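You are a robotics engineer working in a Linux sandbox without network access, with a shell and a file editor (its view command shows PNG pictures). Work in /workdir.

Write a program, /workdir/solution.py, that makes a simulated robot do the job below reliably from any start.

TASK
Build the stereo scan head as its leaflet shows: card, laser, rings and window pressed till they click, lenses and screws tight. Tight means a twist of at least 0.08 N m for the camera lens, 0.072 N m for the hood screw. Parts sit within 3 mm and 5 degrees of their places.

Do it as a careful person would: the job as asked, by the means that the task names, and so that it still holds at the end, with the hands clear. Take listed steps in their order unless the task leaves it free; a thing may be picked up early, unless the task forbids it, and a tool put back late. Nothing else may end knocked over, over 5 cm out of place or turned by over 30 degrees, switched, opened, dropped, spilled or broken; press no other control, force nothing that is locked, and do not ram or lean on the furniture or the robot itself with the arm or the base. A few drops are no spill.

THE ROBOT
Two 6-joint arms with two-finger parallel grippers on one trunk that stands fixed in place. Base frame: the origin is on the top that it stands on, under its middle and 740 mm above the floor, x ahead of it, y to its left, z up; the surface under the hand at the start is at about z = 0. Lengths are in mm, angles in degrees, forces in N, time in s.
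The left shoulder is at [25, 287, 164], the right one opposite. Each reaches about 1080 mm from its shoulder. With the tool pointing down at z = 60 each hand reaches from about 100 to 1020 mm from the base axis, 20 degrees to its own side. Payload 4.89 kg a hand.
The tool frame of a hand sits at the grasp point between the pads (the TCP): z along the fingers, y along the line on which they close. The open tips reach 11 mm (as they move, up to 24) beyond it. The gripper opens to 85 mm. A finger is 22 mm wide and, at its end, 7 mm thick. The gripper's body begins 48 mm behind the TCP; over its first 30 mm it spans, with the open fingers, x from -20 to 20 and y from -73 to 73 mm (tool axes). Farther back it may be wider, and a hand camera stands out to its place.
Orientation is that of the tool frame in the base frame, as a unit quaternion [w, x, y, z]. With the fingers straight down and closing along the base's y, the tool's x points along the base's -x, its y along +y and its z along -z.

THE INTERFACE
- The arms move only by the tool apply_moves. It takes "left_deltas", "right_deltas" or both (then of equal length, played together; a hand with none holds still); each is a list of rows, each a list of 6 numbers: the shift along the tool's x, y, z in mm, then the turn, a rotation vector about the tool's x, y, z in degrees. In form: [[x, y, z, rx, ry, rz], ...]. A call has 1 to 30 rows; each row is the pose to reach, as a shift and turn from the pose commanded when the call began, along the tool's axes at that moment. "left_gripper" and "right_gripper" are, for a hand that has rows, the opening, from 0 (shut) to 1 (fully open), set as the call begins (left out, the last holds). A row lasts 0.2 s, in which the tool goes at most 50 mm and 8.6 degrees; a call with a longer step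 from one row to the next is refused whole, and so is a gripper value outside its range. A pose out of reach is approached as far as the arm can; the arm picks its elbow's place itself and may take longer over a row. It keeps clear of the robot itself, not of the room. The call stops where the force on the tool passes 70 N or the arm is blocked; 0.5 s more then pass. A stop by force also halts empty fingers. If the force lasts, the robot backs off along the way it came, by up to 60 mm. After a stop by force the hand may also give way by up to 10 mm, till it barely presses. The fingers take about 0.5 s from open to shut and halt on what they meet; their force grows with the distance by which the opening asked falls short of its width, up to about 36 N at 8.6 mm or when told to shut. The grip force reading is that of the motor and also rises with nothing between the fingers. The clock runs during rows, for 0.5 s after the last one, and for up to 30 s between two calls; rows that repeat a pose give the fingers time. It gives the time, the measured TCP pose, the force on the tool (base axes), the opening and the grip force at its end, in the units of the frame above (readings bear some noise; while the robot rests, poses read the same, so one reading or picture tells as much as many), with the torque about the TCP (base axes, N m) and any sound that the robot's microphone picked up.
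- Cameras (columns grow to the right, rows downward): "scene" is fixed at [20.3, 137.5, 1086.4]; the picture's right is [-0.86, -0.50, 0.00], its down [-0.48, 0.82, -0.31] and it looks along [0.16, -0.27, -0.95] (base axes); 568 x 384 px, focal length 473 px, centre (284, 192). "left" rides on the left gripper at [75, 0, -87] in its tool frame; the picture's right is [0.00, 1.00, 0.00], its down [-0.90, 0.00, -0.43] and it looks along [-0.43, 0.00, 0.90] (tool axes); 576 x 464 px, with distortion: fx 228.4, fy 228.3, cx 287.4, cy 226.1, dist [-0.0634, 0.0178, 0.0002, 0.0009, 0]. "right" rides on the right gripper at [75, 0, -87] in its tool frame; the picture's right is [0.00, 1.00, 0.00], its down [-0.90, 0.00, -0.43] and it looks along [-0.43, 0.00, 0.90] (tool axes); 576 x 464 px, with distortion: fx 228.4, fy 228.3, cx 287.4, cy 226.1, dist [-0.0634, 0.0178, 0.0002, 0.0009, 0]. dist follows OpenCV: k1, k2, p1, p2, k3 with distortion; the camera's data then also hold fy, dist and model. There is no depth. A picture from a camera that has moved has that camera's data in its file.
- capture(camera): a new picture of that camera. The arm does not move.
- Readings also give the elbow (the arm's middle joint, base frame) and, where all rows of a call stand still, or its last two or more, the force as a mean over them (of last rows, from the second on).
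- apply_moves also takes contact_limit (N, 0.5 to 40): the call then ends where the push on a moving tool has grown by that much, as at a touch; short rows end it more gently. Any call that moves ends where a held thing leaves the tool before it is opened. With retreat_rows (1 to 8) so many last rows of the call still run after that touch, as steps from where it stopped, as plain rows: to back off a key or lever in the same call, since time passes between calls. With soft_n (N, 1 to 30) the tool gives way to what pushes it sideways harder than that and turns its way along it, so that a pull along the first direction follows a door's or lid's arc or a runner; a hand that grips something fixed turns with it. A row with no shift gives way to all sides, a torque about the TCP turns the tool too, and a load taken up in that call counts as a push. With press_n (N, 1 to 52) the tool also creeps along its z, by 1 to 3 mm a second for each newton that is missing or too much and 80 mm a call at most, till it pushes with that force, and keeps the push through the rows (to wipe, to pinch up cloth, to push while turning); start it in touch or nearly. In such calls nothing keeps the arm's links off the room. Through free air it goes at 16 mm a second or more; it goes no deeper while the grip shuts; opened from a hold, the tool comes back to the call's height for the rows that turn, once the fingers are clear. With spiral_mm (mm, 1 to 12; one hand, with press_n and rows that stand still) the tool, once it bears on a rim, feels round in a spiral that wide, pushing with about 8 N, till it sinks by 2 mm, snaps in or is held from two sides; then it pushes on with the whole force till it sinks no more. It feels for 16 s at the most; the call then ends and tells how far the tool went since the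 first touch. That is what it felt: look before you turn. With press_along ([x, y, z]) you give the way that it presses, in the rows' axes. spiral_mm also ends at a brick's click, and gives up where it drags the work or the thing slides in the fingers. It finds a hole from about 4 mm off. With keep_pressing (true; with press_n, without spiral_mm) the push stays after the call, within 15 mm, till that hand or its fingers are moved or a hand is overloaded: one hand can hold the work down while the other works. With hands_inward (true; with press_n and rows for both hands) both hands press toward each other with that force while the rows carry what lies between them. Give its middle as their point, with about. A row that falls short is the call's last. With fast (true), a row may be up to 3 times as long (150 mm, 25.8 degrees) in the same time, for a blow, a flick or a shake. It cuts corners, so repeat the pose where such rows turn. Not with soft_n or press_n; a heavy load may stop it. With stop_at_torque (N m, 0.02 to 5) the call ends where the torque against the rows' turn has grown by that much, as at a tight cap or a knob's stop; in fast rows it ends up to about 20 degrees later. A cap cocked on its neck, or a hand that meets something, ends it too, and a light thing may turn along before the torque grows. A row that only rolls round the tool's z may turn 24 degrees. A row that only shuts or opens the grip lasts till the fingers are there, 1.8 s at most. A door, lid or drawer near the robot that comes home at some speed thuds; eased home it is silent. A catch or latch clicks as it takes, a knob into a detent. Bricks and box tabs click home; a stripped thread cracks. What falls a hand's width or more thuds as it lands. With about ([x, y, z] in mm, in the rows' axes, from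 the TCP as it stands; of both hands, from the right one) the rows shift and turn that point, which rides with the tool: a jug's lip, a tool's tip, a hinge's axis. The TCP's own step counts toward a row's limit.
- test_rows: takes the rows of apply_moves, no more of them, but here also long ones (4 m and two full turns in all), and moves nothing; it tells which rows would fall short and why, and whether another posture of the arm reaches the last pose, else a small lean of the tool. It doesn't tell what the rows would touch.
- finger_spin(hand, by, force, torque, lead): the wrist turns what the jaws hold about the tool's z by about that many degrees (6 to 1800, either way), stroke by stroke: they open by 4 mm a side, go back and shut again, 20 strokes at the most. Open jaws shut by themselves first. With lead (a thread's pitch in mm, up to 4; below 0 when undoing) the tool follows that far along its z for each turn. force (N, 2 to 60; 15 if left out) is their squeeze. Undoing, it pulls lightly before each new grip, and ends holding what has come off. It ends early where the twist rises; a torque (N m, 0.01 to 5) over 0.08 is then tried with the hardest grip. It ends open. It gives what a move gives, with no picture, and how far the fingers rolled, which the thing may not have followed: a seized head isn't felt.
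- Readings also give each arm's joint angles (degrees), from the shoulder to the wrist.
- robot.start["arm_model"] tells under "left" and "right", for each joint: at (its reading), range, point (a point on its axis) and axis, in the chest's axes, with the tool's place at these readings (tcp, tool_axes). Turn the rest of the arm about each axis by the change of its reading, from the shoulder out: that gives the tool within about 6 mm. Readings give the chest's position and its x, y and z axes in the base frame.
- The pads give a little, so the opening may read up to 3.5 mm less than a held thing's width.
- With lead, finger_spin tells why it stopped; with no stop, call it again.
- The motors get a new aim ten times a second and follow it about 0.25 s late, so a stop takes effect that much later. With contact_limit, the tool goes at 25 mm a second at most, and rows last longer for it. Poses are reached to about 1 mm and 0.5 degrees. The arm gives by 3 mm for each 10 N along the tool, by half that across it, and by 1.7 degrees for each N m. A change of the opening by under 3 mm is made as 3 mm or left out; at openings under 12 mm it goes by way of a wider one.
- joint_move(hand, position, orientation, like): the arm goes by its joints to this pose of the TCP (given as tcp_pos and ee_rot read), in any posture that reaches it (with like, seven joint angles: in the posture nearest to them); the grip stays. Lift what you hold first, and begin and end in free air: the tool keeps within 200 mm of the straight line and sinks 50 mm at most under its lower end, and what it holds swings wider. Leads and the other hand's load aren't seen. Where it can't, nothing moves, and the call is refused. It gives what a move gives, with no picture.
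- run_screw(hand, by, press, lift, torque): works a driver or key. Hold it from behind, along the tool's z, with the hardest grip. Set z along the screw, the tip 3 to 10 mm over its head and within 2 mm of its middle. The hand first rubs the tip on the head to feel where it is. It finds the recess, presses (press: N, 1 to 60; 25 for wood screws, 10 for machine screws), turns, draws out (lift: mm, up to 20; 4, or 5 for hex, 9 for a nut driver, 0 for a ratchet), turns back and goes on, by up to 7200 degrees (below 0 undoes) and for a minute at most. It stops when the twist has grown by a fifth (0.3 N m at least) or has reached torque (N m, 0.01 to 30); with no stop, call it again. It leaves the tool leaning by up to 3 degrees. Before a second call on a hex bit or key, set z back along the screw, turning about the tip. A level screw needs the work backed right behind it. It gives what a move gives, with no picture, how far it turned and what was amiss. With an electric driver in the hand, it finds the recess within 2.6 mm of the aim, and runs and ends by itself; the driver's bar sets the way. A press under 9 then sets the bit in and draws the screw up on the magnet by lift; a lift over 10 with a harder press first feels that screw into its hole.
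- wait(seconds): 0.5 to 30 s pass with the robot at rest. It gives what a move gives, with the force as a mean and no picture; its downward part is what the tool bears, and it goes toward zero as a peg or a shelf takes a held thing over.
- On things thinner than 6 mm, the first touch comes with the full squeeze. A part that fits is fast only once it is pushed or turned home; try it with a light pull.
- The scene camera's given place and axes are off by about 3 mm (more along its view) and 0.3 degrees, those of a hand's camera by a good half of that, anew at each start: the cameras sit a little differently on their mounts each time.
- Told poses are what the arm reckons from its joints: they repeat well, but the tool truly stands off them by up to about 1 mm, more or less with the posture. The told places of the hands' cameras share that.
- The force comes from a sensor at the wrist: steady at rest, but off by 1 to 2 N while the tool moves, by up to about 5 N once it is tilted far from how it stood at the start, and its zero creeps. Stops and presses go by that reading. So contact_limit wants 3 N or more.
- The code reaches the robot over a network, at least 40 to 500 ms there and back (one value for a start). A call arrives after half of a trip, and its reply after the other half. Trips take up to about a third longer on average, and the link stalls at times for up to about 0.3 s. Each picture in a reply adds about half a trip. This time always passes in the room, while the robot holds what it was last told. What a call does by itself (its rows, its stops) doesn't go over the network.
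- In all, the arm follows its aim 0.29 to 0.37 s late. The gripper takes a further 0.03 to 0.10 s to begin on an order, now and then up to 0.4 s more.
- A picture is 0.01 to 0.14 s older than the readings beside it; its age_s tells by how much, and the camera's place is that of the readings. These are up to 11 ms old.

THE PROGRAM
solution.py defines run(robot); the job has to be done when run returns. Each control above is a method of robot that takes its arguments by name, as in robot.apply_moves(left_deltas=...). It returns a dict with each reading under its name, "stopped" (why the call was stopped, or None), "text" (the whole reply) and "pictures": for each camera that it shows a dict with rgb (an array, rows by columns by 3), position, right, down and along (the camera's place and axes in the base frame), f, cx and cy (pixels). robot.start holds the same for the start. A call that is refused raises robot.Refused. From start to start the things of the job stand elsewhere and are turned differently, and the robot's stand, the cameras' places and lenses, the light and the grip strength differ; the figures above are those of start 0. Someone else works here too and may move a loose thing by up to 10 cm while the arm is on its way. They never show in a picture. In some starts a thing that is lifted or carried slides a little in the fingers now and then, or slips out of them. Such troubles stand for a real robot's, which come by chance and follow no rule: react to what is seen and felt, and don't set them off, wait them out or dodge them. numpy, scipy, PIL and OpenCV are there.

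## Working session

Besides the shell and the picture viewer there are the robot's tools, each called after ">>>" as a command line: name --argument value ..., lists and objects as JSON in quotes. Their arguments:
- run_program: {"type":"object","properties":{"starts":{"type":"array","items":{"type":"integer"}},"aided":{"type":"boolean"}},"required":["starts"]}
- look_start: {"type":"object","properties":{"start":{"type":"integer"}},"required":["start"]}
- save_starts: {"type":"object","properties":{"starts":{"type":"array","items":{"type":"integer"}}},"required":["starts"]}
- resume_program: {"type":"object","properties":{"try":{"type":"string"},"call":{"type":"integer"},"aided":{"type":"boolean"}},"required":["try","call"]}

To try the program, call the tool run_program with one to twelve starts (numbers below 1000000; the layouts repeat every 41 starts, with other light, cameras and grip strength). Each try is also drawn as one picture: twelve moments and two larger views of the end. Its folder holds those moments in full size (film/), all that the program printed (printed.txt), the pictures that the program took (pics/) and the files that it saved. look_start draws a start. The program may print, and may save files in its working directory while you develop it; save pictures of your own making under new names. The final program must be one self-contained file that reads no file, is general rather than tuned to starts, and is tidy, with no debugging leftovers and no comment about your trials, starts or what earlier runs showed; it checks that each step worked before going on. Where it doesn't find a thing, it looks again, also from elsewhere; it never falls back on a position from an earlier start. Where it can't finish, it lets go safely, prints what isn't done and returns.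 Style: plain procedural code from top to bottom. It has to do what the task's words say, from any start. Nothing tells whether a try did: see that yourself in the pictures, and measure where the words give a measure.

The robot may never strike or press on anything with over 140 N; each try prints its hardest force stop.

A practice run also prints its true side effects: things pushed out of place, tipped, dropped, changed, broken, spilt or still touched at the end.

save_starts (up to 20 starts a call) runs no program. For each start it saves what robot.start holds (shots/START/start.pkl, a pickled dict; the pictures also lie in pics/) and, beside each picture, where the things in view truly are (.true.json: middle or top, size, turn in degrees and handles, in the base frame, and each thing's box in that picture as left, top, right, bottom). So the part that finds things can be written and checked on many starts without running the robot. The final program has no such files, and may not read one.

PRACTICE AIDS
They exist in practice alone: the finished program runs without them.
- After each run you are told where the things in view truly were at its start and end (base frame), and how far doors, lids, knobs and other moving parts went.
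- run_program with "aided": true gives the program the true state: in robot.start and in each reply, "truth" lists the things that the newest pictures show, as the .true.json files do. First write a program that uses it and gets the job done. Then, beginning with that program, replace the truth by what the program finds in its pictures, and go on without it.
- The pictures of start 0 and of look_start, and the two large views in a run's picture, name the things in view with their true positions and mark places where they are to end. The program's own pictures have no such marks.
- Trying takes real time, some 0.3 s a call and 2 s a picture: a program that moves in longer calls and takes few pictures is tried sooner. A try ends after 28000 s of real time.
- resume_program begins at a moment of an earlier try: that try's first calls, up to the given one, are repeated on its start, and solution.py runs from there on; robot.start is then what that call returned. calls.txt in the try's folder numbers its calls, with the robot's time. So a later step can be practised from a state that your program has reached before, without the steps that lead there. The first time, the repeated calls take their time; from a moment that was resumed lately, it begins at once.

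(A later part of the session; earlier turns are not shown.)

```bash
cd /workdir; cat src/j_fitting.py src/k_job.py
```

```text
# ---------------------------------------------------------------- fitting a part

# How far above its seat a part enters the head, and how far above it stops if it lands on the rim of its hole.
ENTRIES = {"card": (8, 8), "sink": (8, 8), "laser": (8, 8), "module": (8, 8), "hood": (42, 8), "screw": (22, 22),
           "lens": (18, 12), "ring": (30, 6), "window": (6, 6)}
CLICKING = ("card", "laser", "ring", "window")
TWIST = {"screw": {"torque": 0.08, "force": 60}, "lens": {"torque": 0.12}}     # with a reserve over what is asked
SCREW_PITCH = 0.7
# Where (x, y in the tool's axes) a hand that holds the hood may stand to see the head past it; the best first.
PAST_HOOD = [(along, aside) for along in (0, -50, 50, -100, 100, -150) for aside in (115, -115, 80, -80)] + [(0, 0)]


def clicked(since):
    return any(word in line for line in heard[since:] for word in ("snap", "click"))


def press(robot, hand, force):
    """Push along the tool with this force, then ease off again. Returns how far down that took the tool."""
    before = tool(hand)[2, 3]
    play(robot, hand, [aim[hand]] * (10 if force > 12 else 5), press_n=force)
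    aim[hand] = tool(hand)
    sunk = before - tool(hand)[2, 3]
    play(robot, hand, [aim[hand]] * (6 if force > 12 else 3), press_n=1.5)
    aim[hand] = tool(hand)
    return sunk


def line_up(robot, hand, goals, rise, asides=((0, 0),)):
    """Bring the hand over the first of the poses that goals() gives, and look at the head.

    Returns that pose as the picture has corrected it, or None if there is none.
    """
    goal = None
    for _ in range(4):
        poses = goals()
        near = [pose for pose in poses if goal is not None and np.abs(untwist(inverse(goal) @ pose)).max() < 6]
        if near or not poses:
            return near[0] if near else None
        goal = poses[0]
        hovers = [shift(z=rise) @ goal @ shift(*aside) for aside in asides]
        travel(robot, hand, max(hovers, key=lambda hover: min(room(hand, [hover], opening(hand), held[hand]), 12)))
        see_head(robot, snap(robot, hand))
    raise Trouble("the head does not keep still")


def next_spot(tries, rim, slant):
    """Where the hole most likely is (along and across the pads), after these tries: spot, landing, height."""
    spots = np.mgrid[-5:5.1:0.2, -3:3.1:0.2].reshape(2, -1).T
    odds = (1 + ((spots / (2.0 + 1.5 * slant, 1.5)) ** 2).sum(1)) ** -4.0
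    for spot, landing, short in tries:
        aimed_at, hit = (np.exp(-(np.linalg.norm(spots - point, axis=1) / 0.6) ** 3) for point in (spot, landing))
        odds *= (1 - 0.3 * aimed_at) * (1 + 9 * hit if short < rim - 2.5 else 1 - 0.9 * hit)
    return spots[odds.argmax()]


def feel_way_in(robot, hand, goal, kind):
    """Lower the part; where it lands on a rim, lift it and try beside that spot. Tells whether it went in."""
    rim, tries = ENTRIES[kind][1] - 0.5, []
    lag = (tool(hand)[:3, 3] - aim[hand][:3, 3]) * (1, 1, 0)
    level = np.array([np.cross(UP, goal[:3, 1]), goal[:3, 1]]) * (1, 1, 0)
    for count in range(20):
        spot = next_spot(tries, rim, abs(goal[2, 0]))
        target = shift(*spot @ level - lag) @ goal @ turn(z=(0, 0.4, -0.4)[count % 3] * (count > 5))
        raised = shift(z=(ENTRIES[kind][1] + 2) * (count > 0)) @ aim[hand]
        beside = shift(z=raised[2, 3] - target[2, 3]) @ target
        play(robot, hand, [*straight(aim[hand], raised, 30), beside, beside,
                           *straight(beside, shift(z=-3) @ target, 11)], contact_limit=3.5)
        lag += 0.4 * (tool(hand)[:3, 3] - target[:3, 3] - lag) * (1, 1, 0)
        landing, short = level @ (tool(hand) - goal)[:3, 3], tool(hand)[2, 3] - goal[2, 3]
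        note("touch", short)
        rim = max(rim, short)
        if short > 1.5 and kind not in TWIST:
            short -= press(robot, hand, 10)
        note("probe", spot, landing, short)
        if short < {"screw": 16.5, "lens": 11}.get(kind, rim - 2):
            return True
        tries.append((spot, landing, short))
    return False


def insert(robot, hand, goal):
    """Take the part down into its seat, and press it if it has to click. Tells whether it has clicked."""
    thing, since = held[hand], len(heard)
    kind = thing["kind"]
    depth, rim = ENTRIES[kind]
    above = shift(z=depth + 16) @ goal
    if np.linalg.norm(tool(hand)[:3, 3] - above[:3, 3]) > 40:
        travel(robot, hand, shift(z=14) @ above)
    glide(robot, hand, above, 80, contact_limit=6)
    glide(robot, hand, shift(z=rim + 3) @ goal, 15, contact_limit=4)
    if not feel_way_in(robot, hand, goal, kind) and not clicked(since):
        glide(robot, hand, shift(z=depth + 30) @ aim[hand], 30)
        thing["misfit"] = True
        raise Trouble(f"the {kind} does not go in")
    if kind in CLICKING and not clicked(since):
        press(robot, hand, 24)
        note("pressed", 24, clicked(since), tool(hand)[2, 3] - goal[2, 3])
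    return clicked(since)


def feel_top(robot, hand, pose, top, width=0.0):
    """Set the finger tips down under pose. Returns by how much what they touch is higher than top."""
    level = pose @ shift(z=-tip_reach(width))
    level = shift(z=top - lowest_tip(level, width)) @ level
    if aim[hand][2, 3] < level[2, 3] + 8:
        glide(robot, hand, shift(z=level[2, 3] + 12 - aim[hand][2, 3]) @ aim[hand], 40)
    glide(robot, hand, shift(z=16) @ level, 80)
    set_grip(robot, hand, width)
    glide(robot, hand, shift(z=-7) @ level, 9, contact_limit=3)
    note("top", tool(hand)[2, 3] - level[2, 3])
    return tool(hand)[2, 3] - level[2, 3]


def fit_part(robot, hand, seat):
    """Set the part in this hand into its seat and check that it sits there; a threaded one is only started."""
    thing = held[hand]
    kind = thing["kind"]
    goal = line_up(robot, hand, lambda: [pose for _, pose in fitting_poses(hand, kind, seat, thing["grasp"])],
                   ENTRIES[kind][0] + (38 if seat[2, 3] < DECK and kind != "hood" else 28),
                   PAST_HOOD if kind == "hood" else ((0, 0),))
    if goal is None:
        return
    home = insert(robot, hand, goal) or kind not in CLICKING
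    release(robot, hand, 7)
    glide(robot, hand, shift(z=8) @ aim[hand], 40)
    excess, since = 0.0, len(heard)
    if kind not in TWIST and not (kind == "ring" and home):
        top = carry(head_pose() @ seat, (-8, 0, HOOD_TOP) if kind == "hood" else (0, 0, height_of(kind)))
        excess = feel_top(robot, hand, frame(top, goal[:3, :3]), top[2], 35 * (kind == "ring"))
    for force in (22, 34) if kind in CLICKING else (20,):
        if excess > 1.5 or not home:
            excess -= press(robot, hand, force)
            home = home or clicked(since)
            note("pressed top", force, home, excess)
    glide(robot, hand, shift(z=STAND_OFF) @ aim[hand])
    note("fitted", kind, excess)
    thing["pose"] = shift(z=max(excess, 0)) @ head_pose() @ seat
    if abs(excess) > 2.5 + 4 * abs(goal[2, 0]) or not home:
        thing["misfit"] = True
        raise Trouble(f"the {kind} does not sit as it should")
    if kind in TWIST:
        thing.update(state="started", hand=hand, rounds=0)
    else:
        add_to_head(thing, seat)
        see_head(robot, snap(robot, hand))


# ---------------------------------------------------------------- screwing a part in with the fingers

def roll(robot, hand, pose, angle, pause=1, **options):
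    """After a pause of so many rows, roll the tool about its z to this angle from pose."""
    start = untwist(inverse(pose) @ aim[hand])[5]
    angles = [start] * pause + list(np.linspace(start, angle, int(abs(angle - start) / 23.5) + 2)[1:])
    play(robot, hand, [pose @ turn(z=angle) for angle in angles], **options)


def stroke(robot, hand, pose, kind, start, by):
    """From this roll angle, turn the part on by so many degrees. Tells whether that met the twist asked."""
    roll(robot, hand, pose, start)
    stop = take_in(robot.finger_spin(hand=hand, by=float(by), lead=0.01, **TWIST[kind]))["stopped"] or ""
    aim[hand] = pose @ turn(z=untwist(inverse(pose) @ tool(hand))[5])
    if np.linalg.norm(tool(hand)[:3, 3] - pose[:3, 3]) > 0.9:
        play(robot, hand, [aim[hand]])
    note("spin", stop, untwist(inverse(pose) @ tool(hand))) if stop else 0
    return "rose to the torque" in stop or any(float(twist) > 0.088 for twist in re.findall(r"([\d.]+) N m", stop))


def turn_screw(robot, hand, over, half, thing):
    """Spin a screw home with quick strokes, in which the pads slip at last, and try its twist.

    Returns whether it held the twist, and how far its head still stands off the hood.
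    """
    top, roof = carry(thing["pose"], (0, 0, height_of("screw")))[2], head_pose()[2, 3] + ROOF
    excess, tight = feel_top(robot, hand, over, top), False
    if not -2.8 < excess < 7.5:
        return False, excess
    level = feel_top(robot, hand, over, roof, 16)
    pose = frame((*over[:2, 3], tool(hand)[2, 3] + 0.5), over[:3, :3])
    for _ in range(int((max(excess - level + 0.2, 0) / SCREW_PITCH * 360 + 480) / (2 * half))):
        roll(robot, hand, pose, -half, 2, **{hand + "_gripper": 0.2})
        roll(robot, hand, pose, half, 2, **{hand + "_gripper": 0.0})
        if opening(hand) < 5:
            raise Trouble("the fingers have slid off the screw")
    set_grip(robot, hand, 16)
    for _ in range(5):
        tight = tight or stroke(robot, hand, pose, "screw", -half, 2 * half)
    excess = feel_top(robot, hand, over, top) - level
    if excess < -2.8:
        raise Trouble("the screw is no longer under the fingers")
    return tight, excess


def turn_lens(robot, hand, over, half, thing):
    """Turn a lens in till two strokes in a row meet the twist. Returns whether they did, and how high it stands."""
    glide(robot, hand, shift(z=22) @ over, 80)
    glide(robot, hand, over, 25, contact_limit=4)
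    pose, firm = aim[hand] if tool(hand)[2, 3] > over[2, 3] + 3 else over, 0
    for _ in range(int(1500 / (2 * half)) + 3):
        firm = firm + 1 if stroke(robot, hand, pose, "lens", *((-20, 40) if firm else (-half, 2 * half))) else 0
        if firm == 2 or "hold nothing" in now["text"]:
            break
    return firm == 2, feel_top(robot, hand, over, carry(thing["pose"], (0, 0, height_of("lens")))[2])


def tighten(robot, thing, seat):
    """Screw a started part in, and check that it is tight and has gone right down."""
    kind = thing["kind"]
    hand = max(HANDS, key=lambda hand: min(turning_room(hand, kind, seat)[0], 30) + 8 * (hand == thing["hand"]))
    half, over = turning_room(hand, kind, seat)
    if half < 10:
        raise Trouble(f"there is no room to turn the {kind}")
    set_grip(robot, hand, GRIPS[kind][1] + 9)
    chosen = inverse(head_pose()) @ over
    over = line_up(robot, hand, lambda: [turning_room(hand, kind, seat)[1], head_pose() @ chosen], STAND_OFF)
    thing.update(pose=head_pose() @ seat, rounds=thing["rounds"] + 1)
    turn_in = turn_screw if kind == "screw" else turn_lens
    try:
        tight, excess = turn_in(robot, hand, over, min(half, turning_room(hand, kind, seat)[0]), thing)
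    finally:
        glide(robot, hand, shift(z=STAND_OFF) @ aim[hand])
    note("tightened", kind, tight, excess)
    if excess < -2.8:
        thing.update(state="loose", astray=True)
    elif excess > 2.2 and thing["rounds"] > 1:
        thing.update(state="loose", misfit=True, pose=shift(z=excess) @ thing["pose"])
    seated = -2.8 <= excess < (0.5 if kind == "screw" else 1.8)
    if not seated or not tight and thing["rounds"] < 3:
        raise Trouble(f"the {kind} is not tight")
    if not tight:
        print(f"the {kind} is turned as tight as the fingers can, but its twist could not be read")
    add_to_head(thing, seat)
    see_head(robot, snap(robot, hand))


# ---------------------------------------------------------------- the job

# The leaflet's steps after the chassis: each part and its seat, in the chassis's frame.
STEPS = [("card", shift(0, SLOT_Y, LEDGE)), ("sink", shift(*SINK_AT, LEDGE)), ("laser", shift(*LASER_AT, LEDGE)),
         *[("module", shift(side * CAMERA_X, 0, LEDGE)) for side in (1, -1)], ("hood", shift(z=LEDGE)),
         *[("screw", shift(side * SCREW_X, 0, ROOF - 22)) for side in (1, -1)],
         *[("lens", shift(side * CAMERA_X, 0, 37.5)) for side in (1, -1)],
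         *[("ring", shift(side * CAMERA_X, 0, ROOF)) for side in (1, -1)], ("window", shift(*LASER_AT, ROOF))]


def within_reach(pose):
    """Whether each step could be done by some hand, were the chassis at this pose."""
    kept = things[:]
    things[:] = [thing for thing in standing() if thing["kind"] != "chassis"]
    things.append({"kind": "chassis", "state": "fitted", "rank": 0, "pose": pose})
    for rank, (kind, seat) in enumerate(STEPS, 1):
        things[:] = [thing for thing in things if thing["kind"] != kind or thing["state"] != "loose"]
        able = any(can_fit(hand, kind, seat) for hand in HANDS)
        able = able and (kind not in TWIST or max(turning_room(hand, kind, seat)[0] for hand in HANDS) >= 25)
        things.append({"kind": kind, "state": "fitted", "rank": rank, "pose": pose @ seat})
        if not able:
            break
    things[:] = kept
    return able


def set_up_chassis(robot):
    """Do the next thing that leaves the chassis standing where the head can be built on it."""
    hand = next((hand for hand in HANDS if held[hand] is not None), None)
    if hand is not None:
        held[hand]["moved"] = True
        put_aside(robot, hand, within_reach)
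    elif not loose("chassis"):
        take_stock(robot)
    else:
        chassis = loose("chassis")[0]
        doubtful = chassis.get("astray") or chassis.get("glimpsed")
        if doubtful or not look_closely(chassis, look_round(robot, chassis["pose"][:3, 3], 1)[0]):
            seek(robot, chassis)
        elif off_rest(chassis).max() < 1 and (chassis.get("moved") or within_reach(chassis["pose"])
                                              or not ways_to_take(chassis)):
            add_to_head(chassis, shift())
        else:
            fetch(robot, chassis)


def make_room(robot, thing):
    """Pick up the nearest loose part that may keep the hands from this one, so that it gets put aside."""
    apart = [(distance_from(screens_of([other]), core_of(thing)).min(), other) for other in standing(thing)
             if other["state"] == "loose" and other["kind"] in GRIPS and "holder" not in other]
    for distance, other in sorted(apart, key=lambda pair: pair[0]):
        if distance < 70 and (ways_to_take(other) or rough_ways(other)):
            fetch(robot, other)
            return
    mistrust(thing)
    thing["glimpsed"] = True
    raise Trouble(f"there is no room to take the {thing['kind']}")


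def advance(robot, kind, seat):
    """Do the next thing that brings a part of this kind into its seat."""
    hand = next((hand for hand in HANDS if held[hand] is not None), None)
    thing = held.get(hand) or next((thing for thing in things if thing["state"] == "started"), None)
    if thing is None and not loose(kind):
        bench["upset"].add(kind)
        take_stock(robot)
    elif thing is None:
        merits = [max([way["merit"] for way in ways_to_take(thing, seat)], default=-99)
                  + 199 * any(map(thing.get, ("misfit", "astray", "glimpsed"))) for thing in loose(kind)]
        thing = loose(kind)[int(np.argmax(merits))]
        if max(merits) > -99 or rough_ways(thing):
            fetch(robot, thing, seat)
        else:
            make_room(robot, thing)
    elif thing["kind"] != kind:
        put_aside(robot, hand, lambda pose: np.linalg.norm((pose - thing["ground"])[:2, 3]) > 100)
    elif hand is None:
        tighten(robot, thing, seat)
    elif not thing.get("misfit") and fitting_poses(hand, kind, seat, thing["grasp"]):
        fit_part(robot, hand, seat)
    elif not thing.get("misfit") and (poses := meeting(hand, seat)):
        hand_over(robot, hand, *poses)
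    else:
        if not thing.get("misfit"):
            bench["misses"].append((hand, thing["grasp"]))
        put_aside(robot, hand, lambda pose: any(
            way["ready"] for way in ways_to_take(dict(thing, pose=pose, state="loose"), seat)))


def do_step(robot, kind, seat):
    """Work at one step till it is done, recovering from what goes wrong on the way. Tells whether it is."""
    done, troubles, bench["misses"] = len(fitted()), 0, []
    for _ in range(36):
        try:
            if troubles >= 3 and not any(held.values()):
                troubles = 0
                take_stock(robot)
            elif kind == "chassis":
                set_up_chassis(robot)
            else:
                advance(robot, kind, seat)
        except (Trouble, robot.Refused) as trouble:
            troubles += 1
            print(f"{trouble}; trying again")
            note("TROUBLE", trouble)
        if len(fitted()) > done:
            return True
    return False


def start_up(robot):
    """Raise both hands over the leaflets."""
    take_in(robot.start)
    for hand in HANDS:
        aim[hand] = tool(hand)
        glide(robot, hand, shift(z=max(345 - aim[hand][2, 3], 1)) @ aim[hand])


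def clear_hands(robot):
    """Put down whatever is still held and take both hands out of the way."""
    for hand in HANDS:
        try:
            if held[hand] is not None:
                put_aside(robot, hand)
            park(robot, hand)
        except (Trouble, robot.Refused) as trouble:
            print(trouble)


def run(robot):
    start_up(robot)
    if not find_bench(robot):
        print("nothing is done: the work area is not to be seen")
        return
    steps = [("chassis", shift()), *STEPS]
    while steps and do_step(robot, *steps[0]):
        print(f"{steps.pop(0)[0]}: done")
    clear_hands(robot)
    print("not done: " + ", ".join(kind for kind, _ in steps) if steps else "The scan head is built.")
```

```bash
cd /workdir; for s in 259 277 331; do echo == $s; head -22 /tmp/fuzz_$s.txt | cut -c1-150; grep -A8 '== screw' /tmp/fuzz_$s.txt | tail -12 | cut -c1-200; done; head -20 /tmp/fuzz_204.txt
```

```text
== 259
chassis fitted [253. -60.   0.] [0. 0. 1.]
hood loose [332. -55.   0.] [0. 0. 1.]
holder loose [ 358. -284.    0.] [0. 0. 1.]
driver loose [397. -95.   4.] [0.39 0.92 0.07]
card loose [ 381. -275.    4.] [0. 0. 1.]
module loose [369. 188.   0.] [0. 0. 1.]
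module loose [ 19. 102.   0.] [0. 0. 1.]
laser loose [ 425. -162.   10.] [0.98 0.2  0.  ]
window loose [ 116. -120.    0.] [0. 0. 1.]
ring loose [303. 147.   0.] [0. 0. 1.]
ring loose [545. 220.   0.] [0. 0. 1.]
lens loose [212. 119.  12.] [ 0.64 -0.76  0.05]
lens loose [ 84. -56.  12.] [0.95 0.32 0.05]
sink loose [ 166. -214.    0.] [0. 0. 1.]
screw loose [  20. -253.    2.] [ 0.31 -0.95  0.11]
screw loose [213. -53.   2.] [-0.29  0.95  0.11]
== card [True, True]
    take card [ 381.3 -275. ] left 56.2 True 5.6 0.0
    fit left
== sink [True, True]
    take sink [ 166.2 -214.4] left 60.1 True 25 0.0
    fit left
    hand over at [376.1 -17.9 132.2]
    fit right
    turning [np.float64(35.0), np.float64(35.0)]
== screw [True, True]
there is no room to take the screw; trying again
  > TROUBLE there is no room to take the screw
no room; trying again
  > TROUBLE no room
no room; trying again
  > TROUBLE no room
    stock
no room; trying again
== 277
chassis fitted [240. -61.   0.] [0. 0. 1.]
hood loose [400. -59.   0.] [0. 0. 1.]
holder loose [ 422. -300.    0.] [0. 0. 1.]
driver loose [ 484. -105.    4.] [0.17 0.98 0.07]
card loose [ 446. -295.    4.] [0. 0. 1.]
module loose [188. 122.   0.] [0. 0. 1.]
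module loose [  70. -117.    0.] [0. 0. 1.]
laser loose [ 113. -203.   10.] [ 0.22 -0.98  0.  ]
window loose [229.  17.   0.] [0. 0. 1.]
ring loose [ 235. -150.    0.] [0. 0. 1.]
ring loose [484. 134.   0.] [0. 0. 1.]
lens loose [372.  93.  12.] [ 0.99 -0.1   0.05]
lens loose [285.  80.  12.] [ 0.91 -0.42  0.05]
sink loose [ 292. -395.    0.] [0. 0. 1.]
screw loose [ 273. -216.    2.] [0.81 0.58 0.11]
screw loose [ 474. -259.    2.] [-0.12  0.99  0.11]
== card [True, True]
    take card [ 446.4 -295.2] left 56.2 True 5.6 0.0
    fit left
== sink [True, True]
    take sink [ 292.5 -394.6] left 11.7 False 25 20.0
    lay [ 320. -390.] 0.0 -158.9
    take screw [ 273.  -215.7] right 32.6 False 9 45.0
    fit right
    turning [np.float64(35.0), np.float64(35.0)]
== screw [True, True]
there is no room to take the screw; trying again
  > TROUBLE there is no room to take the screw
no room; trying again
  > TROUBLE no room
no room; trying again
  > TROUBLE no room
    stock
no room; trying again
== 331
chassis fitted [240. -61.   0.] [0. 0. 1.]
hood loose [400. -59.   0.] [0. 0. 1.]
holder loose [ 422. -300.    0.] [0. 0. 1.]
driver loose [ 465. -130.    4.] [0.16 0.98 0.07]
card loose [ 446. -295.    4.] [0. 0. 1.]
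module loose [188. 122.   0.] [0. 0. 1.]
module loose [ 135. -162.    0.] [0. 0. 1.]
laser loose [ 153. -246.   10.] [ 0.99 -0.14  0.  ]
window loose [174.  39.   0.] [0. 0. 1.]
ring loose [ 216. -195.    0.] [0. 0. 1.]
ring loose [469. 119.   0.] [0. 0. 1.]
lens loose [401. 147.  12.] [ 0.07 -1.    0.05]
lens loose [307.  66.  12.] [-0.39 -0.92  0.05]
sink loose [ 304. -390.    0.] [0. 0. 1.]
screw loose [ 273. -216.    2.] [0.81 0.58 0.11]
screw loose [ 560. -351.    2.] [-0.96  0.25  0.11]
== card [True, True]
    take card [ 446.4 -295.2] left 56.2 True 5.6 0.0
    fit left
== sink [True, True]
    take sink [ 304.1 -389.6] left 11.8 False 25 20.0
    fit left
    take screw [ 273.  -215.7] left 33.5 False 9 45.0
    fit left
    turning [np.float64(35.0), np.float64(35.0)]
== screw [True, True]
there is no room to take the screw; trying again
  > TROUBLE there is no room to take the screw
no room; trying again
  > TROUBLE no room
no room; trying again
  > TROUBLE no room
    stock
no room; trying again
chassis fitted [ 194. -109.    0.] [0. 0. 1.]
hood loose [418. -88.   0.] [0. 0. 1.]
holder loose [ 393. -359.    0.] [0. 0. 1.]
driver loose [ 467. -324.    4.] [0.23 0.97 0.07]
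card loose [ 417. -355.    4.] [0. 0. 1.]
module loose [197. 100.   0.] [0. 0. 1.]
module loose [320.  54.   0.] [0. 0. 1.]
laser loose [ 310. -226.   10.] [-0.08  1.    0.  ]
window loose [ 213. -403.    0.] [0. 0. 1.]
ring loose [421. 122.   0.] [0. 0. 1.]
ring loose [500. 122.   0.] [0. 0. 1.]
lens loose [542. 137.  12.] [0.15 0.99 0.05]
sink loose [ 284. -259.    0.] [0. 0. 1.]
screw loose [ 139. -353.    2.] [0.99 0.08 0.11]
screw loose [ 305. -119.    2.] [0.86 0.49 0.11]
== card [True, True]
    take card [ 416.7 -354.6] left 56.2 True 5.6 0.0
    fit left
== sink [True, True]
    take sink [ 284.5 -258.7] left 59.9 True 25 0.0
```

```bash
cd /workdir; cat src/c_vision.py; cat src/f_clutter.py
```

```text
# ---------------------------------------------------------------- pictures and model fitting

# How the layers of a picture (red, green, blue, coolness) change from the background to each colour.
DARKER, COOLER = (-0.33, -0.34, -0.33, 0), (0, 0, 0, 3.0)
TINTS = {"dark": DARKER, "shade": DARKER, "hole": DARKER, "metal": np.negative(DARKER), "open": np.negative(DARKER),
         "steel": COOLER, "light": COOLER, "slate": COOLER, "grey": (-1.3, -0.34, 0.65, 0),
         "red": (1.0, -1.0, 0.0, 0), "copper": (0.8, 0, -0.8, 0),
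         "blue": (-1.0, 0.0, 1.0, 0), "green": (-0.6, 1.0, -0.4, 0), "yellow": (0.5, 0.5, -1.0, 0)}
FULL = {"uint8": np.float32(255), "int16": np.float32(4096)}    # pictures are kept as whole numbers; these stand for 1
LOWEST_ROW = 340                                                # below it a hand camera sees little but its gripper
mount = {name: np.eye(4) for name in (*HANDS, "scene")}         # where each camera truly is, from its told pose


def develop(picture, hand, tool, opening, zone):
    """A camera's picture, scaled so that the bright bench in the zone is neutral and about 1.

    Its layers are red, green, blue and coolness: blueness whatever the brightness, which shows no shadows.
    """
    axes = np.array([picture["right"], picture["down"], picture["along"]], float).T
    shot = {"hand": hand, "tool": tool, "opening": opening, "layers": picture["rgb"].astype(np.uint8),
            "told": frame(picture["position"], Rotation.from_matrix(axes).as_matrix()),
            "focal": np.array([picture["f"], picture.get("fy", picture["f"])]),
            "centre": np.array([picture["cx"], picture["cy"]]), "dist": np.array(picture.get("dist", np.zeros(5)))}
    rgb = shot["layers"] / np.float32(255)
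    ground = np.mgrid[zone[0] + 60:zone[1] - 100:10, zone[2] + 100:zone[3] - 60:10, 0:1].reshape(3, -1).T
    pixels = project(shot, ground[in_view(shot, ground)])
    tones = sample(shot["layers"], pixels[None])[0] if len(pixels) > 150 else rgb[:250:4, ::4].reshape(-1, 3)
    white = np.median(tones[tones.sum(1) >= np.percentile(tones.sum(1), 60)], axis=0)
    rgb = cv2.GaussianBlur(rgb / np.maximum(white, 0.13), (0, 0), 0.6)
    coolness = (rgb[..., 2] - rgb[..., :2].mean(2)) / (rgb.mean(2) + 0.1)
    shot["layers"] = np.int16(np.dstack([rgb, coolness]) * FULL["int16"])
    return shot


def camera(shot):
    return shot["told"] @ mount[shot["hand"]]


def project(shot, points, eye=None):
    """Pixels of base-frame points; those behind the camera or far off its view land outside."""
    local = carry(inverse(camera(shot) if eye is None else eye), points)
    x, y = np.moveaxis(local[..., :2] / np.maximum(local[..., 2:], 1e-3), -1, 0)
    k1, k2, p1, p2, k3 = shot["dist"]
    square = np.minimum(x * x + y * y, 4.0)
    radial = 1 + square * (k1 + square * (k2 + square * k3))
    bent = np.stack([x * radial + 2 * p1 * x * y + p2 * (square + 2 * x * x),
                     y * radial + p1 * (square + 2 * y * y) + 2 * p2 * x * y], -1)
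    return np.clip(bent * shot["focal"] + shot["centre"], -1e4, 1e4)


def sample(image, pixels):
    pixels = pixels.astype(np.float32)
    values = cv2.remap(image, pixels[..., 0], pixels[..., 1], cv2.INTER_LINEAR, borderMode=cv2.BORDER_REPLICATE)
    return values / FULL[image.dtype.name]


def in_view(shot, points, screens=(), border=4):
    """Which points are in the picture and not behind the gripper, its load or one of the screens."""
    pixels = project(shot, points)
    height, width = shot["layers"].shape[:2]
    seen = (pixels > border).all(1) & (pixels < (width - border, height - border)).all(1)
    eye = camera(shot)[:3, 3]
    for pose, solids in [(shot["tool"], gripper_solids(shot["opening"])), *shot.get("load", ()), *screens]:
        back = inverse(pose)
        local_eye, local = carry(back, eye), carry(back, points)
        for solid in solids:
            enter, leave = ray_span(solid, local_eye, local, -1.2)
            seen &= ~((enter < leave) & (leave > 0) & (enter < 1.0))
    return seen


def visible_edges(model, pose, shot, screens=(), spacing=2.0):
    """The model's edge points that this picture should show: points, tangents, normals, colours."""
    eye = carry(inverse(pose), camera(shot)[:3, 3])
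    found = []
    for kind, solids in ((outline, model["solids"]), (rim, model.get("marks", ()))):
        for solid in solids:
            if not solid["edged"]:
                continue
            points, tangents, normals = kind(solid, eye, spacing)
            keep = np.ones(len(points), bool)
            for other in model["solids"]:
                if other is not solid and len(points):
                    enter, leave = ray_span(other, eye, points, 0.15 if kind is rim else -0.1)
                    alike = kind is outline and other["colour"] == solid["colour"]
                    keep &= ~((enter < leave) & ((enter < 1) | alike))
            colours = np.tile(TINTS[solid["colour"]], (len(points), 1))
            found.append(np.c_[points, tangents, normals, colours][keep])
    edges = np.vstack(found)
    return edges[in_view(shot, carry(pose, edges[:, :3]), screens)] if len(edges) else edges


def match_edges(shot, pose, edges, reach):
    """For each edge point, the nearby step in its colour: pixel, direction across, strength."""
    at = project(shot, carry(pose, edges[:, :3]))
    along = unit(project(shot, carry(pose, edges[:, :3] + 0.1 * edges[:, 3:6])) - at)
    across = np.c_[-along[:, 1], along[:, 0]]
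    outward = project(shot, carry(pose, edges[:, :3] + 0.1 * edges[:, 6:9])) - at
    across *= np.where((across * outward).sum(1) < 0, -1, 1)[:, None]
    steps = np.arange(-reach - 1.5, reach + 1.51, 0.5)
    line = at[:, None] + steps[:, None] * across[:, None]
    colour = sum(sample(shot["layers"], line + side * along[:, None]) for side in (-1, 0, 1)) / 3
    level = (colour * edges[:, None, 9:]).sum(2)
    drop, steps = level[:, :-4] - level[:, 4:], steps[2:-2]
    peak = (drop[:, 1:-1] >= drop[:, :-2]) & (drop[:, 1:-1] >= drop[:, 2:])
    merit = np.where(peak, drop[:, 1:-1], 0) * np.exp(-0.5 * (steps[1:-1] / reach) ** 2)
    best, rows = merit.argmax(1) + 1, np.arange(len(at))
    before, top, after = drop[rows, best - 1], drop[rows, best], drop[rows, best + 1]
    offset = steps[best] + 0.25 * np.clip((after - before) / np.maximum(2 * top - before - after, 1e-6), -1, 1)
    return at + offset[:, None] * across, across, np.where(merit.max(1) > 0, top, 0), offset


def fit(model, pose, shots, slack, pivot=None, reaches=(6, 4, 2.5, 2), screens=(), calibrate=False):
    """Move pose till the model's edges lie on those in the pictures.

    slack: how far it may be off, in the axes of pivot (three shifts, three turns). With
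    calibrate the camera's place on its mount is refined too. Returns the pose, the share
    of edge points that were found in place, and how many were in view.
    """
    pivot = shift(*pose[:3, 3]) if pivot is None else pivot
    local, hand = inverse(pivot) @ pose, shots[0]["hand"]
    slack = np.r_[slack, 0.4, [2.0, 2.0, 2.0, 0.25, 0.25, 0.25] if calibrate else np.zeros(6)]
    free = np.flatnonzero(slack)
    change = np.r_[np.zeros(7), untwist(mount[hand])]
    share = count = 0
    for reach in reaches:
        pose = pivot @ twist(change[:6]) @ local
        matches = []
        for shot in shots:
            edges = visible_edges(model, pose, shot, screens)
            if len(edges):
                matches.append((shot, edges[:, :3], *match_edges(shot, pose, edges, reach)))
        count = sum(len(match[1]) for match in matches)
        if count < 8:
            return pose, 0.0, count
        strength = np.concatenate([match[4] for match in matches])
        trust = np.clip(strength / 0.12 - 0.15, 0, 1)

        def misfit(values):
            moved, parts = pivot @ twist(values[:6]) @ local, []
            for shot, points, pixels, across, _, _ in matches:
                eye = shot["told"] @ twist(values[7:]) if calibrate else None
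                parts.append(((project(shot, carry(moved, points), eye) - pixels) * across).sum(1))
            return np.concatenate(parts) + values[6]

        error = misfit(change)
        slopes = np.array([misfit(change + 0.01 * np.eye(13)[i]) - error for i in free]).T / 0.01
        step = np.zeros(len(free))
        for scale in (reach / 2, reach / 3, reach / 5, reach / 5):
            weight = trust / (1 + ((error + slopes @ step) / scale) ** 2) ** 2
            normal = slopes.T @ (slopes * weight[:, None]) + np.diag(slack[free] ** -2.0)
            step = -np.linalg.solve(normal, slopes.T @ (weight * error) + change[free] / slack[free] ** 2)
        change[free] += step
        share = float(np.mean(trust * (np.abs(error + slopes @ step) < 1.0)))
        if calibrate:
            mount[hand] = twist(change[7:])
    return pivot @ twist(change[:6]) @ local, share, count


def rays(shot, pixels):
    """Directions (camera axes, z = 1) of these pixels."""
    (fx, fy), (cx, cy) = shot["focal"], shot["centre"]
    matrix = np.array([[fx, 0, cx], [0, fy, cy], [0, 0, 1]])
    flat = cv2.undistortPoints(np.float32(pixels).reshape(-1, 1, 2), matrix, shot["dist"])[:, 0]
    return np.c_[flat, np.ones(len(flat))]


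def unhidden(shot):
    """The picture's pixels that neither the hand, its load nor the arms cover (1, else 0)."""
    if "unhidden" not in shot:
        height, width = LOWEST_ROW, shot["layers"].shape[1]
        pixels = np.mgrid[1.5:height:4, 1.5:width:4][::-1].reshape(2, -1).T
        eye, ways = camera(shot)[:3, 3], unit(rays(shot, pixels)) @ camera(shot)[:3, :3].T
        seen = in_view(shot, eye + 400 * ways, border=0)
        for centres, radii in shot["arms"]:
            links, radii = centres[0][radii > 45] - eye, radii[radii > 45] - 4
            seen &= (np.maximum(ways @ links.T, 0) ** 2 < (links ** 2).sum(1) - radii ** 2).all(1)
        seen = cv2.resize(cv2.erode(np.float32(seen.reshape(height // 4, -1)), np.ones((3, 3))), (width, height))
        shot["unhidden"] = cv2.copyMakeBorder(np.uint8(255 * seen[2:-2, 2:-2]), 2, 2, 2, 2, cv2.BORDER_CONSTANT)
    return shot["unhidden"]


# ---------------------------------------------------------------- everything else on the bench

CELL, CORNER, CELLS = 6.0, np.array([-150.0, -960.0, 0.0]), (180, 320, 70)


def depth_points(first, second):
    """Points on textured surfaces above the bench, from two pictures taken side by side."""
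    baseline = camera(second)[:3, 3] - camera(first)[:3, 3]
    if baseline @ camera(first)[:3, 0] < 0:
        return depth_points(second, first)
    right = unit(baseline)
    down = unit(np.cross(camera(first)[:3, 2], right))
    rows, columns = np.mgrid[-235:125, -390:310]
    ways = np.stack([columns / 228, rows / 228, np.ones(rows.shape)], -1) @ [right, down, np.cross(right, down)]
    views, usable = [], []
    for shot in (first, second):
        pixels = project(shot, camera(shot)[:3, 3] + 100 * ways)
        views.append(np.uint8(np.clip(200 * sample(shot["layers"], pixels)[..., :3], 0, 255)))
        usable.append(cv2.erode(sample(unhidden(shot), pixels), np.ones((7, 7))) > 0.5)
    matcher = cv2.StereoSGBM_create(0, 80, 5, 500, 2400, 1, 31, 12, 60, 1)
    disparity = matcher.compute(*views) / 16
    partner = np.take_along_axis(usable[1], np.clip(columns + 390 - disparity.astype(int), 0, 699), 1)
    texture = np.abs(cv2.Sobel(views[0], cv2.CV_32F, 1, 0)).max(2) > 40
    good = usable[0] & partner & texture & (disparity > 14)
    points = camera(first)[:3, 3] + ways[good] * (228 * np.linalg.norm(baseline) / disparity[good, None])
    points, eye = points[points[:, 2] > 13], camera(first)[:3, 3]
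    for centres, radii in first["arms"]:
        for centre, radius in zip(centres[0], radii):
            points = points[np.linalg.norm(points - centre, axis=1) > radius + 25]
            if radius > 45:     # the smooth links give false depths
                points = points[np.linalg.norm(np.cross(unit(points - eye), centre - eye), axis=1) > radius]
    swept = np.hypot(points[:, 0] - SHOULDER[0], np.abs(points[:, 1]) + SHOULDER[1]) < 245
    return points[~swept | (points[:, 2] < 78)]


def map_clutter():
    """Turn the points that belong to no known thing into a field of distances."""
    points = bench["points"]
    points = bench["points"] = points[distance_from(screens_of(standing()) + [(np.eye(4), TRUNK)], points) > 14]
    cells = np.floor((points - CORNER) / CELL).astype(int)
    counts = np.zeros(CELLS, np.float32)
    np.add.at(counts, tuple(cells[((cells >= 0) & (cells < CELLS)).all(1)].T), 1)
    firm = (counts > 0) & (ndimage.uniform_filter(counts, 3) > 0.9)
    patches = ndimage.label(firm.any(2), np.ones((3, 3)))[0]
    area, tall = (np.bincount(patches.ravel(), firm[..., low:].any(2).ravel()) for low in (0, 8))
    firm &= ((area > 30) | (tall > 2))[patches][..., None]      # small low patches are mismatched shadows
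    squares = np.stack([cv2.distanceTransform(np.uint8(~firm[..., level:].any(2)), cv2.DIST_L2, 0).clip(0, 40) ** 2
                        for level in range(CELLS[2])])
    for level in range(CELLS[2] - 1, 0, -1):
        squares[level] = (squares[:level + 1] + np.arange(level, -1, -1, np.float32)[:, None, None] ** 2).min(0)
    bench["clutter"] = np.moveaxis(CELL * (np.sqrt(squares) - 0.5), 0, 2)


def clutter_distance(points):
    cells = np.moveaxis((points - CORNER) / CELL - 0.5, -1, 0)
    return ndimage.map_coordinates(bench["clutter"], cells, order=1, mode="constant", cval=200)
```

```bash
cd /workdir; cat src/d_motion.py
```

```text
# ---------------------------------------------------------------- what the program knows

now = {}                                    # the latest readings
heard = []                                  # the sounds so far
aim = {}                                    # the pose last commanded for each tool
held = {hand: None for hand in HANDS}       # the thing in each hand
things = []                                 # kind, pose and state: loose, held, started (on its thread) or fitted
bench = {"tape": None,                      # the y of the tape line left of the work area
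         "depth": 640,                      # how far the bench surely reaches ahead
         "zone": (-60, 660, -900, 700),     # x0, x1, y0 and y1 of the work area
         "points": None, "clutter": None,   # what stands about: points on it, and the distances from it
         "mirages": [], "misses": [],       # things seen and then not found; grips that failed
         "upset": set()}                    # the kinds of things that may lie in any way
chance = np.random.default_rng(0)


def take_in(reply):
    now.update(reply)
    heard.extend(line for line in reply["text"].splitlines() if line.startswith("heard"))
    return reply


def standing(*but):
    """The things that are on the bench or in the head, but for these."""
    return [thing for thing in things if thing["state"] != "held" and not any(thing is other for other in but)]


def loose(kind):
    return [thing for thing in things if thing["kind"] == kind and thing["state"] == "loose"]


def forget(thing):
    things[:] = [other for other in things if other is not thing]
    for hand in HANDS:
        if held[hand] is thing:
            held[hand] = None


def tool(hand):
    w, x, y, z = now[hand + "_ee_rot"]
    return frame(now[hand + "_tcp_pos"], Rotation.from_quat([x, y, z, w]).as_matrix())


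def joints(hand):
    return np.delete(np.array(now[hand + "_joint angles"], float), 2)


def opening(hand):
    return float(now[hand + "_width"])


def pose_of(thing):
    for hand in HANDS:
        if held[hand] is thing:
            return tool(hand) @ thing["grasp"]
    return thing["pose"]


# ---------------------------------------------------------------- the arms
# The left arm is the mirror image of the right one, so the formulas are those of the right.

MIRROR = {"left": np.diag([1.0, -1.0, 1.0, 1.0]), "right": np.eye(4)}
SHOULDER = np.array([60.0, -420.0, 164.0])
UPPER_ARM, FOREARM, SIDESTEP, WRIST, HAND = 425.0, 392.0, 134.0, 100.0, 242.0
JOINT_LOW = np.array([-166, -90, 8, -60, 14, -170])
JOINT_HIGH = np.array([166, 108, 157.5, 268, 166, 170])
PARKS = np.array([[-30, -15, 85, 70, 90, 0], [-160, -10, 20, 10, 90, 0], [-90, -10, 20, 10, 90, 0],
                  [0, -15, 60, 45, 90, 0]], float)
TALLEST_PART = 48.0
TRUNK = [drum(100, 0, 56), block(180, 56, 56, 112, x=-18), block(322, 60, 112, 1500, x=-139)]
PLINTHS = [drum(192, 0, 200, x=60, y=side * 420) for side in (1, -1)]
ROBOT = [(np.eye(4), TRUNK + [dict(plinth, half=plinth["half"] - (8, 8, 0)) for plinth in PLINTHS])]


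def solve_arm(hand, pose):
    """Joint angles that put the tool at pose (elbow up), or None."""
    pose = MIRROR[hand] @ pose @ MIRROR[hand]
    across, along = pose[:3, 0], pose[:3, 2]
    wrist = pose[:3, 3] - HAND * along - SHOULDER
    radius = np.hypot(wrist[0], wrist[1])
    if radius < SIDESTEP + 20:
        return None
    pan = np.arctan2(wrist[1], wrist[0]) - np.arcsin(SIDESTEP / radius)
    out, side = np.array([np.cos(pan), np.sin(pan), 0]), np.array([-np.sin(pan), np.cos(pan), 0])
    pitch = np.arctan2(-along @ out, -along[2])
    link = np.cos(pitch) * out - np.sin(pitch) * UP
    ahead, high = (wrist - WRIST * link) @ out, (wrist - WRIST * link)[2]
    bend = (ahead ** 2 + high ** 2 - UPPER_ARM ** 2 - FOREARM ** 2) / (2 * UPPER_ARM * FOREARM)
    if abs(bend) > 1:
        return None
    elbow = np.arccos(bend)
    lift = np.arctan2(ahead, high) - np.arctan2(FOREARM * np.sin(elbow), UPPER_ARM + FOREARM * bend)
    roll = np.arctan2(across @ np.cross(link, along), -across @ link)
    angles = np.degrees([pan, lift, elbow, lift + elbow - pitch, np.arccos(np.clip(along @ side, -1, 1)), roll])
    return angles if (angles > JOINT_LOW).all() and (angles < JOINT_HIGH).all() else None


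def place_arm(hand, postures):
    """For each row of joint angles: the tool's pose, and the arm's links as balls."""
    pan, lift, elbow, nod, swing, roll = np.radians(np.atleast_2d(postures)).T[..., None]
    out = np.hstack([np.cos(pan), np.sin(pan), 0 * pan])
    side = np.cross(UP, out)
    upper = UPPER_ARM * (np.sin(lift) * out + np.cos(lift) * UP)
    lower = FOREARM * (np.sin(lift + elbow) * out + np.cos(lift + elbow) * UP)
    pitch = lift + elbow - nod
    link = np.cos(pitch) * out - np.sin(pitch) * UP
    along = np.cos(swing) * side - np.sin(swing) * (np.sin(pitch) * out + np.cos(pitch) * UP)
    across = np.sin(roll) * np.cross(link, along) - np.cos(roll) * link
    first = SHOULDER + upper + lower
    last = first + SIDESTEP * side + WRIST * link
    poses = np.tile(np.eye(4), (len(out), 1, 1))
    poses[:, :3] = np.stack([across, np.cross(along, across), along, last + HAND * along], -1)
    balls = [(SHOULDER + 0 * out - down * UP, 72) for down in (0, 60, 120)]
    balls += [(SHOULDER + step * side, 64) for step in (70, 115, 152)]
    balls += [(SHOULDER + 138 * side + share * upper, 54) for share in np.linspace(0.14, 0.86, 7)]
    balls += [(SHOULDER + step * side + upper, 66) for step in (10, 75, 145)]
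    balls += [(SHOULDER + 7 * side + upper + share * lower, 48) for share in np.linspace(0.15, 0.88, 7)]
    balls += [(first + step * side, 46) for step in (-12, 35, 85)]
    balls += [(last + step * link, 46) for step in (-115, -70, -35)]
    balls += [(last + step * along, 44) for step in (-20, 20, 60)]
    centres = np.stack([centre for centre, _ in balls], 1) @ MIRROR[hand][:3, :3]
    return MIRROR[hand] @ poses @ MIRROR[hand], centres, np.array([radius for _, radius in balls], float)


def arm_balls(hand, postures, width, load=None):
    """Centres and radii of the links, the hand and its load, and the number of link balls."""
    poses, centres, radii = place_arm(hand, postures)
    local = gripper_balls(width)
    if load is not None:
        extra = balls_of(MODELS[load["kind"]])
        local = np.vstack([local, np.c_[carry(load["grasp"], extra[:, :3]), extra[:, 3]]])
    riding = np.einsum("nij,kj->nki", poses[:, :3, :3], local[:, :3]) + poses[:, None, :3, 3]
    return np.concatenate([centres, riding], 1), np.r_[radii, local[:, 3]], len(radii)


def gaps(centres, radii, others, other_radii):
    """Least distance between two sets of balls, for each posture."""
    square = ((centres ** 2).sum(-1)[..., None] + (others ** 2).sum(-1)[..., None, :]
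              - 2 * centres @ np.swapaxes(others, -1, -2))
    return (np.sqrt(np.maximum(square, 0)) - radii[:, None] - other_radii).min((-1, -2))


def walls():
    """The corner in which the bench stands and, till they have been mapped, the room that its leaflets take."""
    corner = [block(200, 4000, 0, 2000, x=bench["depth"] + 100), block(4000, 200, 0, 2000, y=bench["tape"] + 770)]
    return corner + [block(400, 4000, 0, 265, x=720)] * (bench["clutter"] is None)


def clearance(hand, postures, width=None, load="held", skip=(), partner="present"):
    """Free space (mm) round the arm in each posture, less the margin that its links need."""
    load = held[hand] if isinstance(load, str) else load
    centres, radii, links = arm_balls(hand, postures, opening(hand) if width is None else width, load)
    padded = radii + np.where(np.arange(len(radii)) < links, 6, np.clip(radii - 8, 0, 4))
    free = [(centres[:, 3:, 2] - padded[3:] + 25 * (radii[3:] < 8)).min(1),
            gaps(centres[:, links - 3:], radii[links - 3:], centres[:, :16], radii[:16]) - 29,
            gaps(centres[:, links:], radii[links:], centres[:, 16:links - 6], radii[16:links - 6]) - 8]
    if partner is not None:
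        other = OTHER[hand]
        posture = joints(other) if isinstance(partner, str) else partner
        theirs, their_radii, _ = arm_balls(other, posture, opening(other), held[other])
        free.append(gaps(centres, padded, theirs[0], their_radii) - 12)
    obstacles = [(thing["pose"], MODELS[thing["kind"]]["solids"], 0) for thing in standing(*skip)]
    free += [(distance_to(plinth, centres[:, links - 6:]) - radii[links - 6:]).min(1) for plinth in PLINTHS]
    for pose, solids, margin in [*obstacles, (np.eye(4), TRUNK + walls(), 4)]:
        local = carry(inverse(pose), centres[:, 3:])
        free += [(distance_to(solid, local) - padded[3:]).min(1) - margin for solid in solids]
    if bench["clutter"] is not None:
        free.append((clutter_distance(centres[:, 3:]) - padded[3:]).min(1))
    return np.min(free, axis=0)


def room(hand, poses, width, load=None, skip=()):
    """The least clearance of the hand in these poses, the other arm aside; -inf out of reach."""
    postures = [solve_arm(hand, pose) for pose in poses]
    if any(posture is None for posture in postures):
        return -np.inf
    return clearance(hand, np.array(postures), width, load, skip, None).min()


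def between(start, end, step=3.0):
    return np.linspace(start, end, int(np.abs(end - start).max() / step) + 2)


def margins(hand, postures):
    """For each posture: the free space round the arm, and how high it stays over the tallest part."""
    centres, radii, _ = arm_balls(hand, postures, opening(hand), held[hand])
    return np.c_[clearance(hand, postures), (centres[:, 3:, 2] - radii[3:]).min(1) - TALLEST_PART]


def plan(hand, goal):
    """Postures from the present one to goal that keep clear of everything, or None."""
    start = joints(hand)
    ends = np.minimum(margins(hand, np.array([start, goal])), 14) - 1.5

    def passable(a, b):
        path = between(a, b, 1.5)
        need = np.minimum(*[free + 0.7 * np.abs(path - end).max(1)[:, None] for free, end in zip(ends, (start, goal))])
        return all((margins(hand, path[i::4]) >= np.minimum(need[i::4], 14)).all()
                   for i in (2, 0, 1, 3) if len(path) > i)

    if passable(start, goal):
        return [start, goal]
    trees = [[[start]], [[goal]]]
    poses = place_arm(hand, np.array([start, goal]))[0]
    raised = [solve_arm(hand, shift(z=rise) @ pose) for rise in (50, 110, 200) for pose in poses]
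    raised += [np.r_[end[0], PARKS[1, 1:5], end[5]] for end in (start, goal)]
    for attempt in range(260):
        if attempt < len(raised):
            via = raised[attempt]
        else:
            via = start + chance.uniform() * (goal - start)
            via += chance.normal(size=6) * (25, 18, 25, 20, 12, 50) * chance.uniform(0.3, 1.5)
            via = np.clip(via - (0, 8, 8, 16, 0, 0), JOINT_LOW, JOINT_HIGH)
        if via is None or margins(hand, via).min() < 14:
            continue
        reached = []
        for tree in trees:
            nearest = sorted(tree, key=lambda branch: np.abs(branch[-1] - via).sum())[:3]
            branch = next((branch for branch in nearest if passable(branch[-1], via)), None)
            if branch is not None:
                tree.append(branch + [via])
                reached.append(tree[-1])
        if len(reached) == 2:
            route = reached[0] + reached[1][-2::-1]
            for i in range(len(route) - 2, 0, -1):
                if passable(route[i - 1], route[i + 1]):
                    del route[i]
            return route
    return None


# ---------------------------------------------------------------- moving

PLAY = np.array([0.45, 0.45, 0.45, 0.25, 0.25, 0.25])   # how far a tool may rest from its aim


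def play(robot, hand, poses, **options):
    """Run the tool through these poses, one row each. Returns the last reply."""
    while poses:
        rows = [untwist(inverse(aim[hand]) @ pose) for pose in poses[:30]]
        wide = [i for i, row in enumerate(rows) if np.linalg.norm(row[3:]) > 150]
        rows = rows[:wide[0]] if wide else rows
        reply = take_in(robot.apply_moves(**{hand + "_deltas": np.round(rows, 3).tolist()}, **options))
        aim[hand], poses = poses[len(rows) - 1], poses[len(rows):]
        error = untwist(inverse(aim[hand]) @ tool(hand))
        aim[hand] = tool(hand) if reply["stopped"] else aim[hand] @ twist(error - np.clip(error, -PLAY, PLAY))
        check_load(robot, hand, reply["stopped"] or "")
        if reply["stopped"] or np.linalg.norm(error[:3]) > 15:
            break
    return reply


def check_load(robot, hand, stop):
    """Notice when the thing has slipped out of the fingers, or nearly."""
    thing = held[hand]
    if thing is not None and "left the tool" in stop:
        take_in(robot.wait(seconds=1.5))
    if thing is not None and opening(hand) < max(0.6 * thing["width"] - 1, 1.0):
        thing.update(pose=settled(thing["kind"], pose_of(thing)), state="loose", astray=True)
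        held[hand] = None
        bench["upset"].add(thing["kind"])
        raise Trouble(f"the {thing['kind']} slipped out of the {hand} hand")
    if thing is not None and "left the tool" in stop:
        thing["misfit"] = True
        raise Trouble(f"the {thing['kind']} slid in the {hand} hand")


def straight(start, end, speed):
    """Poses along the straight line from start to end, at speed (mm/s) or a little less."""
    change = untwist(inverse(start) @ end)
    count = int(max(np.linalg.norm(change[:3]) / (0.2 * speed), np.linalg.norm(change[3:]) / 8)) + 1
    return [start @ twist(change * (i + 1) / count) for i in range(count)]


def glide(robot, hand, goal, speed=120, **options):
    return play(robot, hand, straight(aim[hand], goal, speed), **options)


def arrived(hand, goal):
    error = untwist(inverse(goal) @ tool(hand))
    return np.linalg.norm(error[:3]) < 8 and np.linalg.norm(error[3:]) < 2


def follow(robot, hand, dense):
    """Go along a dense run of postures, easing in and out."""
    poses = place_arm(hand, dense)[0]
    turned = Rotation.from_matrix(np.swapaxes(poses[:-1, :3, :3], 1, 2) @ poses[1:, :3, :3]).magnitude()
    stride = 40 if held[hand] is None else 26
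    effort = np.maximum.reduce([np.linalg.norm(np.diff(poses[:, :3, 3], axis=0), axis=1) / stride,
                                np.degrees(turned) / 7.2, np.abs(np.diff(dense, axis=0)).max(1) / 10])
    done = np.r_[0, np.cumsum(effort)]
    pace = np.ones(int(np.ceil(done[-1])) + 2)
    pace[[0, -1]] = 0.4
    marks = np.cumsum(pace)[:-1] / pace.sum() * done[-1]
    stops = np.array([np.interp(marks, done, column) for column in dense.T]).T
    play(robot, hand, [*place_arm(hand, stops)[0], poses[-1]])


def go_to(robot, hand, posture):
    """Take the arm to a posture by a free way; if it is held up, it backs off. Tells whether it got there."""
    route = plan(hand, posture)
    if route is None:
        return False
    path = np.vstack([between(a, b, 0.5) for a, b in zip(route, route[1:])])
    follow(robot, hand, path)
    if arrived(hand, place_arm(hand, posture)[0][0]):
        return True
    aim[hand], reached = tool(hand), np.abs(path - joints(hand)).max(1).argmin()
    follow(robot, hand, np.vstack([between(joints(hand), path[reached], 0.5), path[reached::-1][:60]]))
    return False


def travel(robot, hand, goal):
    """Take the tool to the pose goal; the other arm steps aside if it must."""
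    posture = solve_arm(hand, goal)
    if posture is None:
        raise Trouble(f"the {hand} hand cannot reach a pose")
    for attempt in range(3):
        if attempt == 2:
            park(robot, hand)
        give_way(robot, OTHER[hand], posture, attempt > 0)
        if go_to(robot, hand, posture):
            return
    raise Trouble(f"the {hand} hand finds no free way")


def parks(hand):
    """The three first resting postures in which this arm is clear of the walls."""
    return sorted(PARKS, key=lambda posture: clearance(hand, posture, 85, None, partner=None)[0] < 14)[:3]


def park(robot, hand, posture=None):
    posture = parks(hand)[0] if posture is None else posture
    return np.abs(joints(hand) - posture).max() < 3 or go_to(robot, hand, posture)


def room_left(hand, posture, postures):
    """How far this arm, in posture, stays from the other one in its postures."""
    mine, radii, _ = arm_balls(hand, posture, 85)
    theirs, their_radii, _ = arm_balls(OTHER[hand], np.array(postures), 85)
    return gaps(theirs, their_radii, mine[0], radii).min()


def give_way(robot, hand, posture, surely):
    """Park this arm, if it can be done, where it leaves the other one room on its way to posture."""
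    way = between(joints(OTHER[hand]), posture, 8)
    options = parks(hand)[1::-1] if surely else [joints(hand), *parks(hand)]
    for option in sorted(options, key=lambda option: -min(room_left(hand, option, way), 50)):
        if park(robot, hand, option):
            return


def set_grip(robot, hand, width):
    """Open or shut the fingers to width (mm) and wait till they are there."""
    return play(robot, hand, [aim[hand]], **{hand + "_gripper": float(np.clip(width / 85, 0, 1))})


def snap(robot, hand):
    """A new picture from this hand's camera, with what it holds and where the arms are."""
    shot = develop(robot.capture(camera=hand)["pictures"][hand], hand, tool(hand), opening(hand), bench["zone"])
    shot["load"] = [(pose_of(held[hand]), MODELS[held[hand]["kind"]]["solids"])] if held[hand] else []
    shot["arms"] = [arm_balls(side, joints(side), opening(side))[:2] for side in HANDS]
    return shot
```

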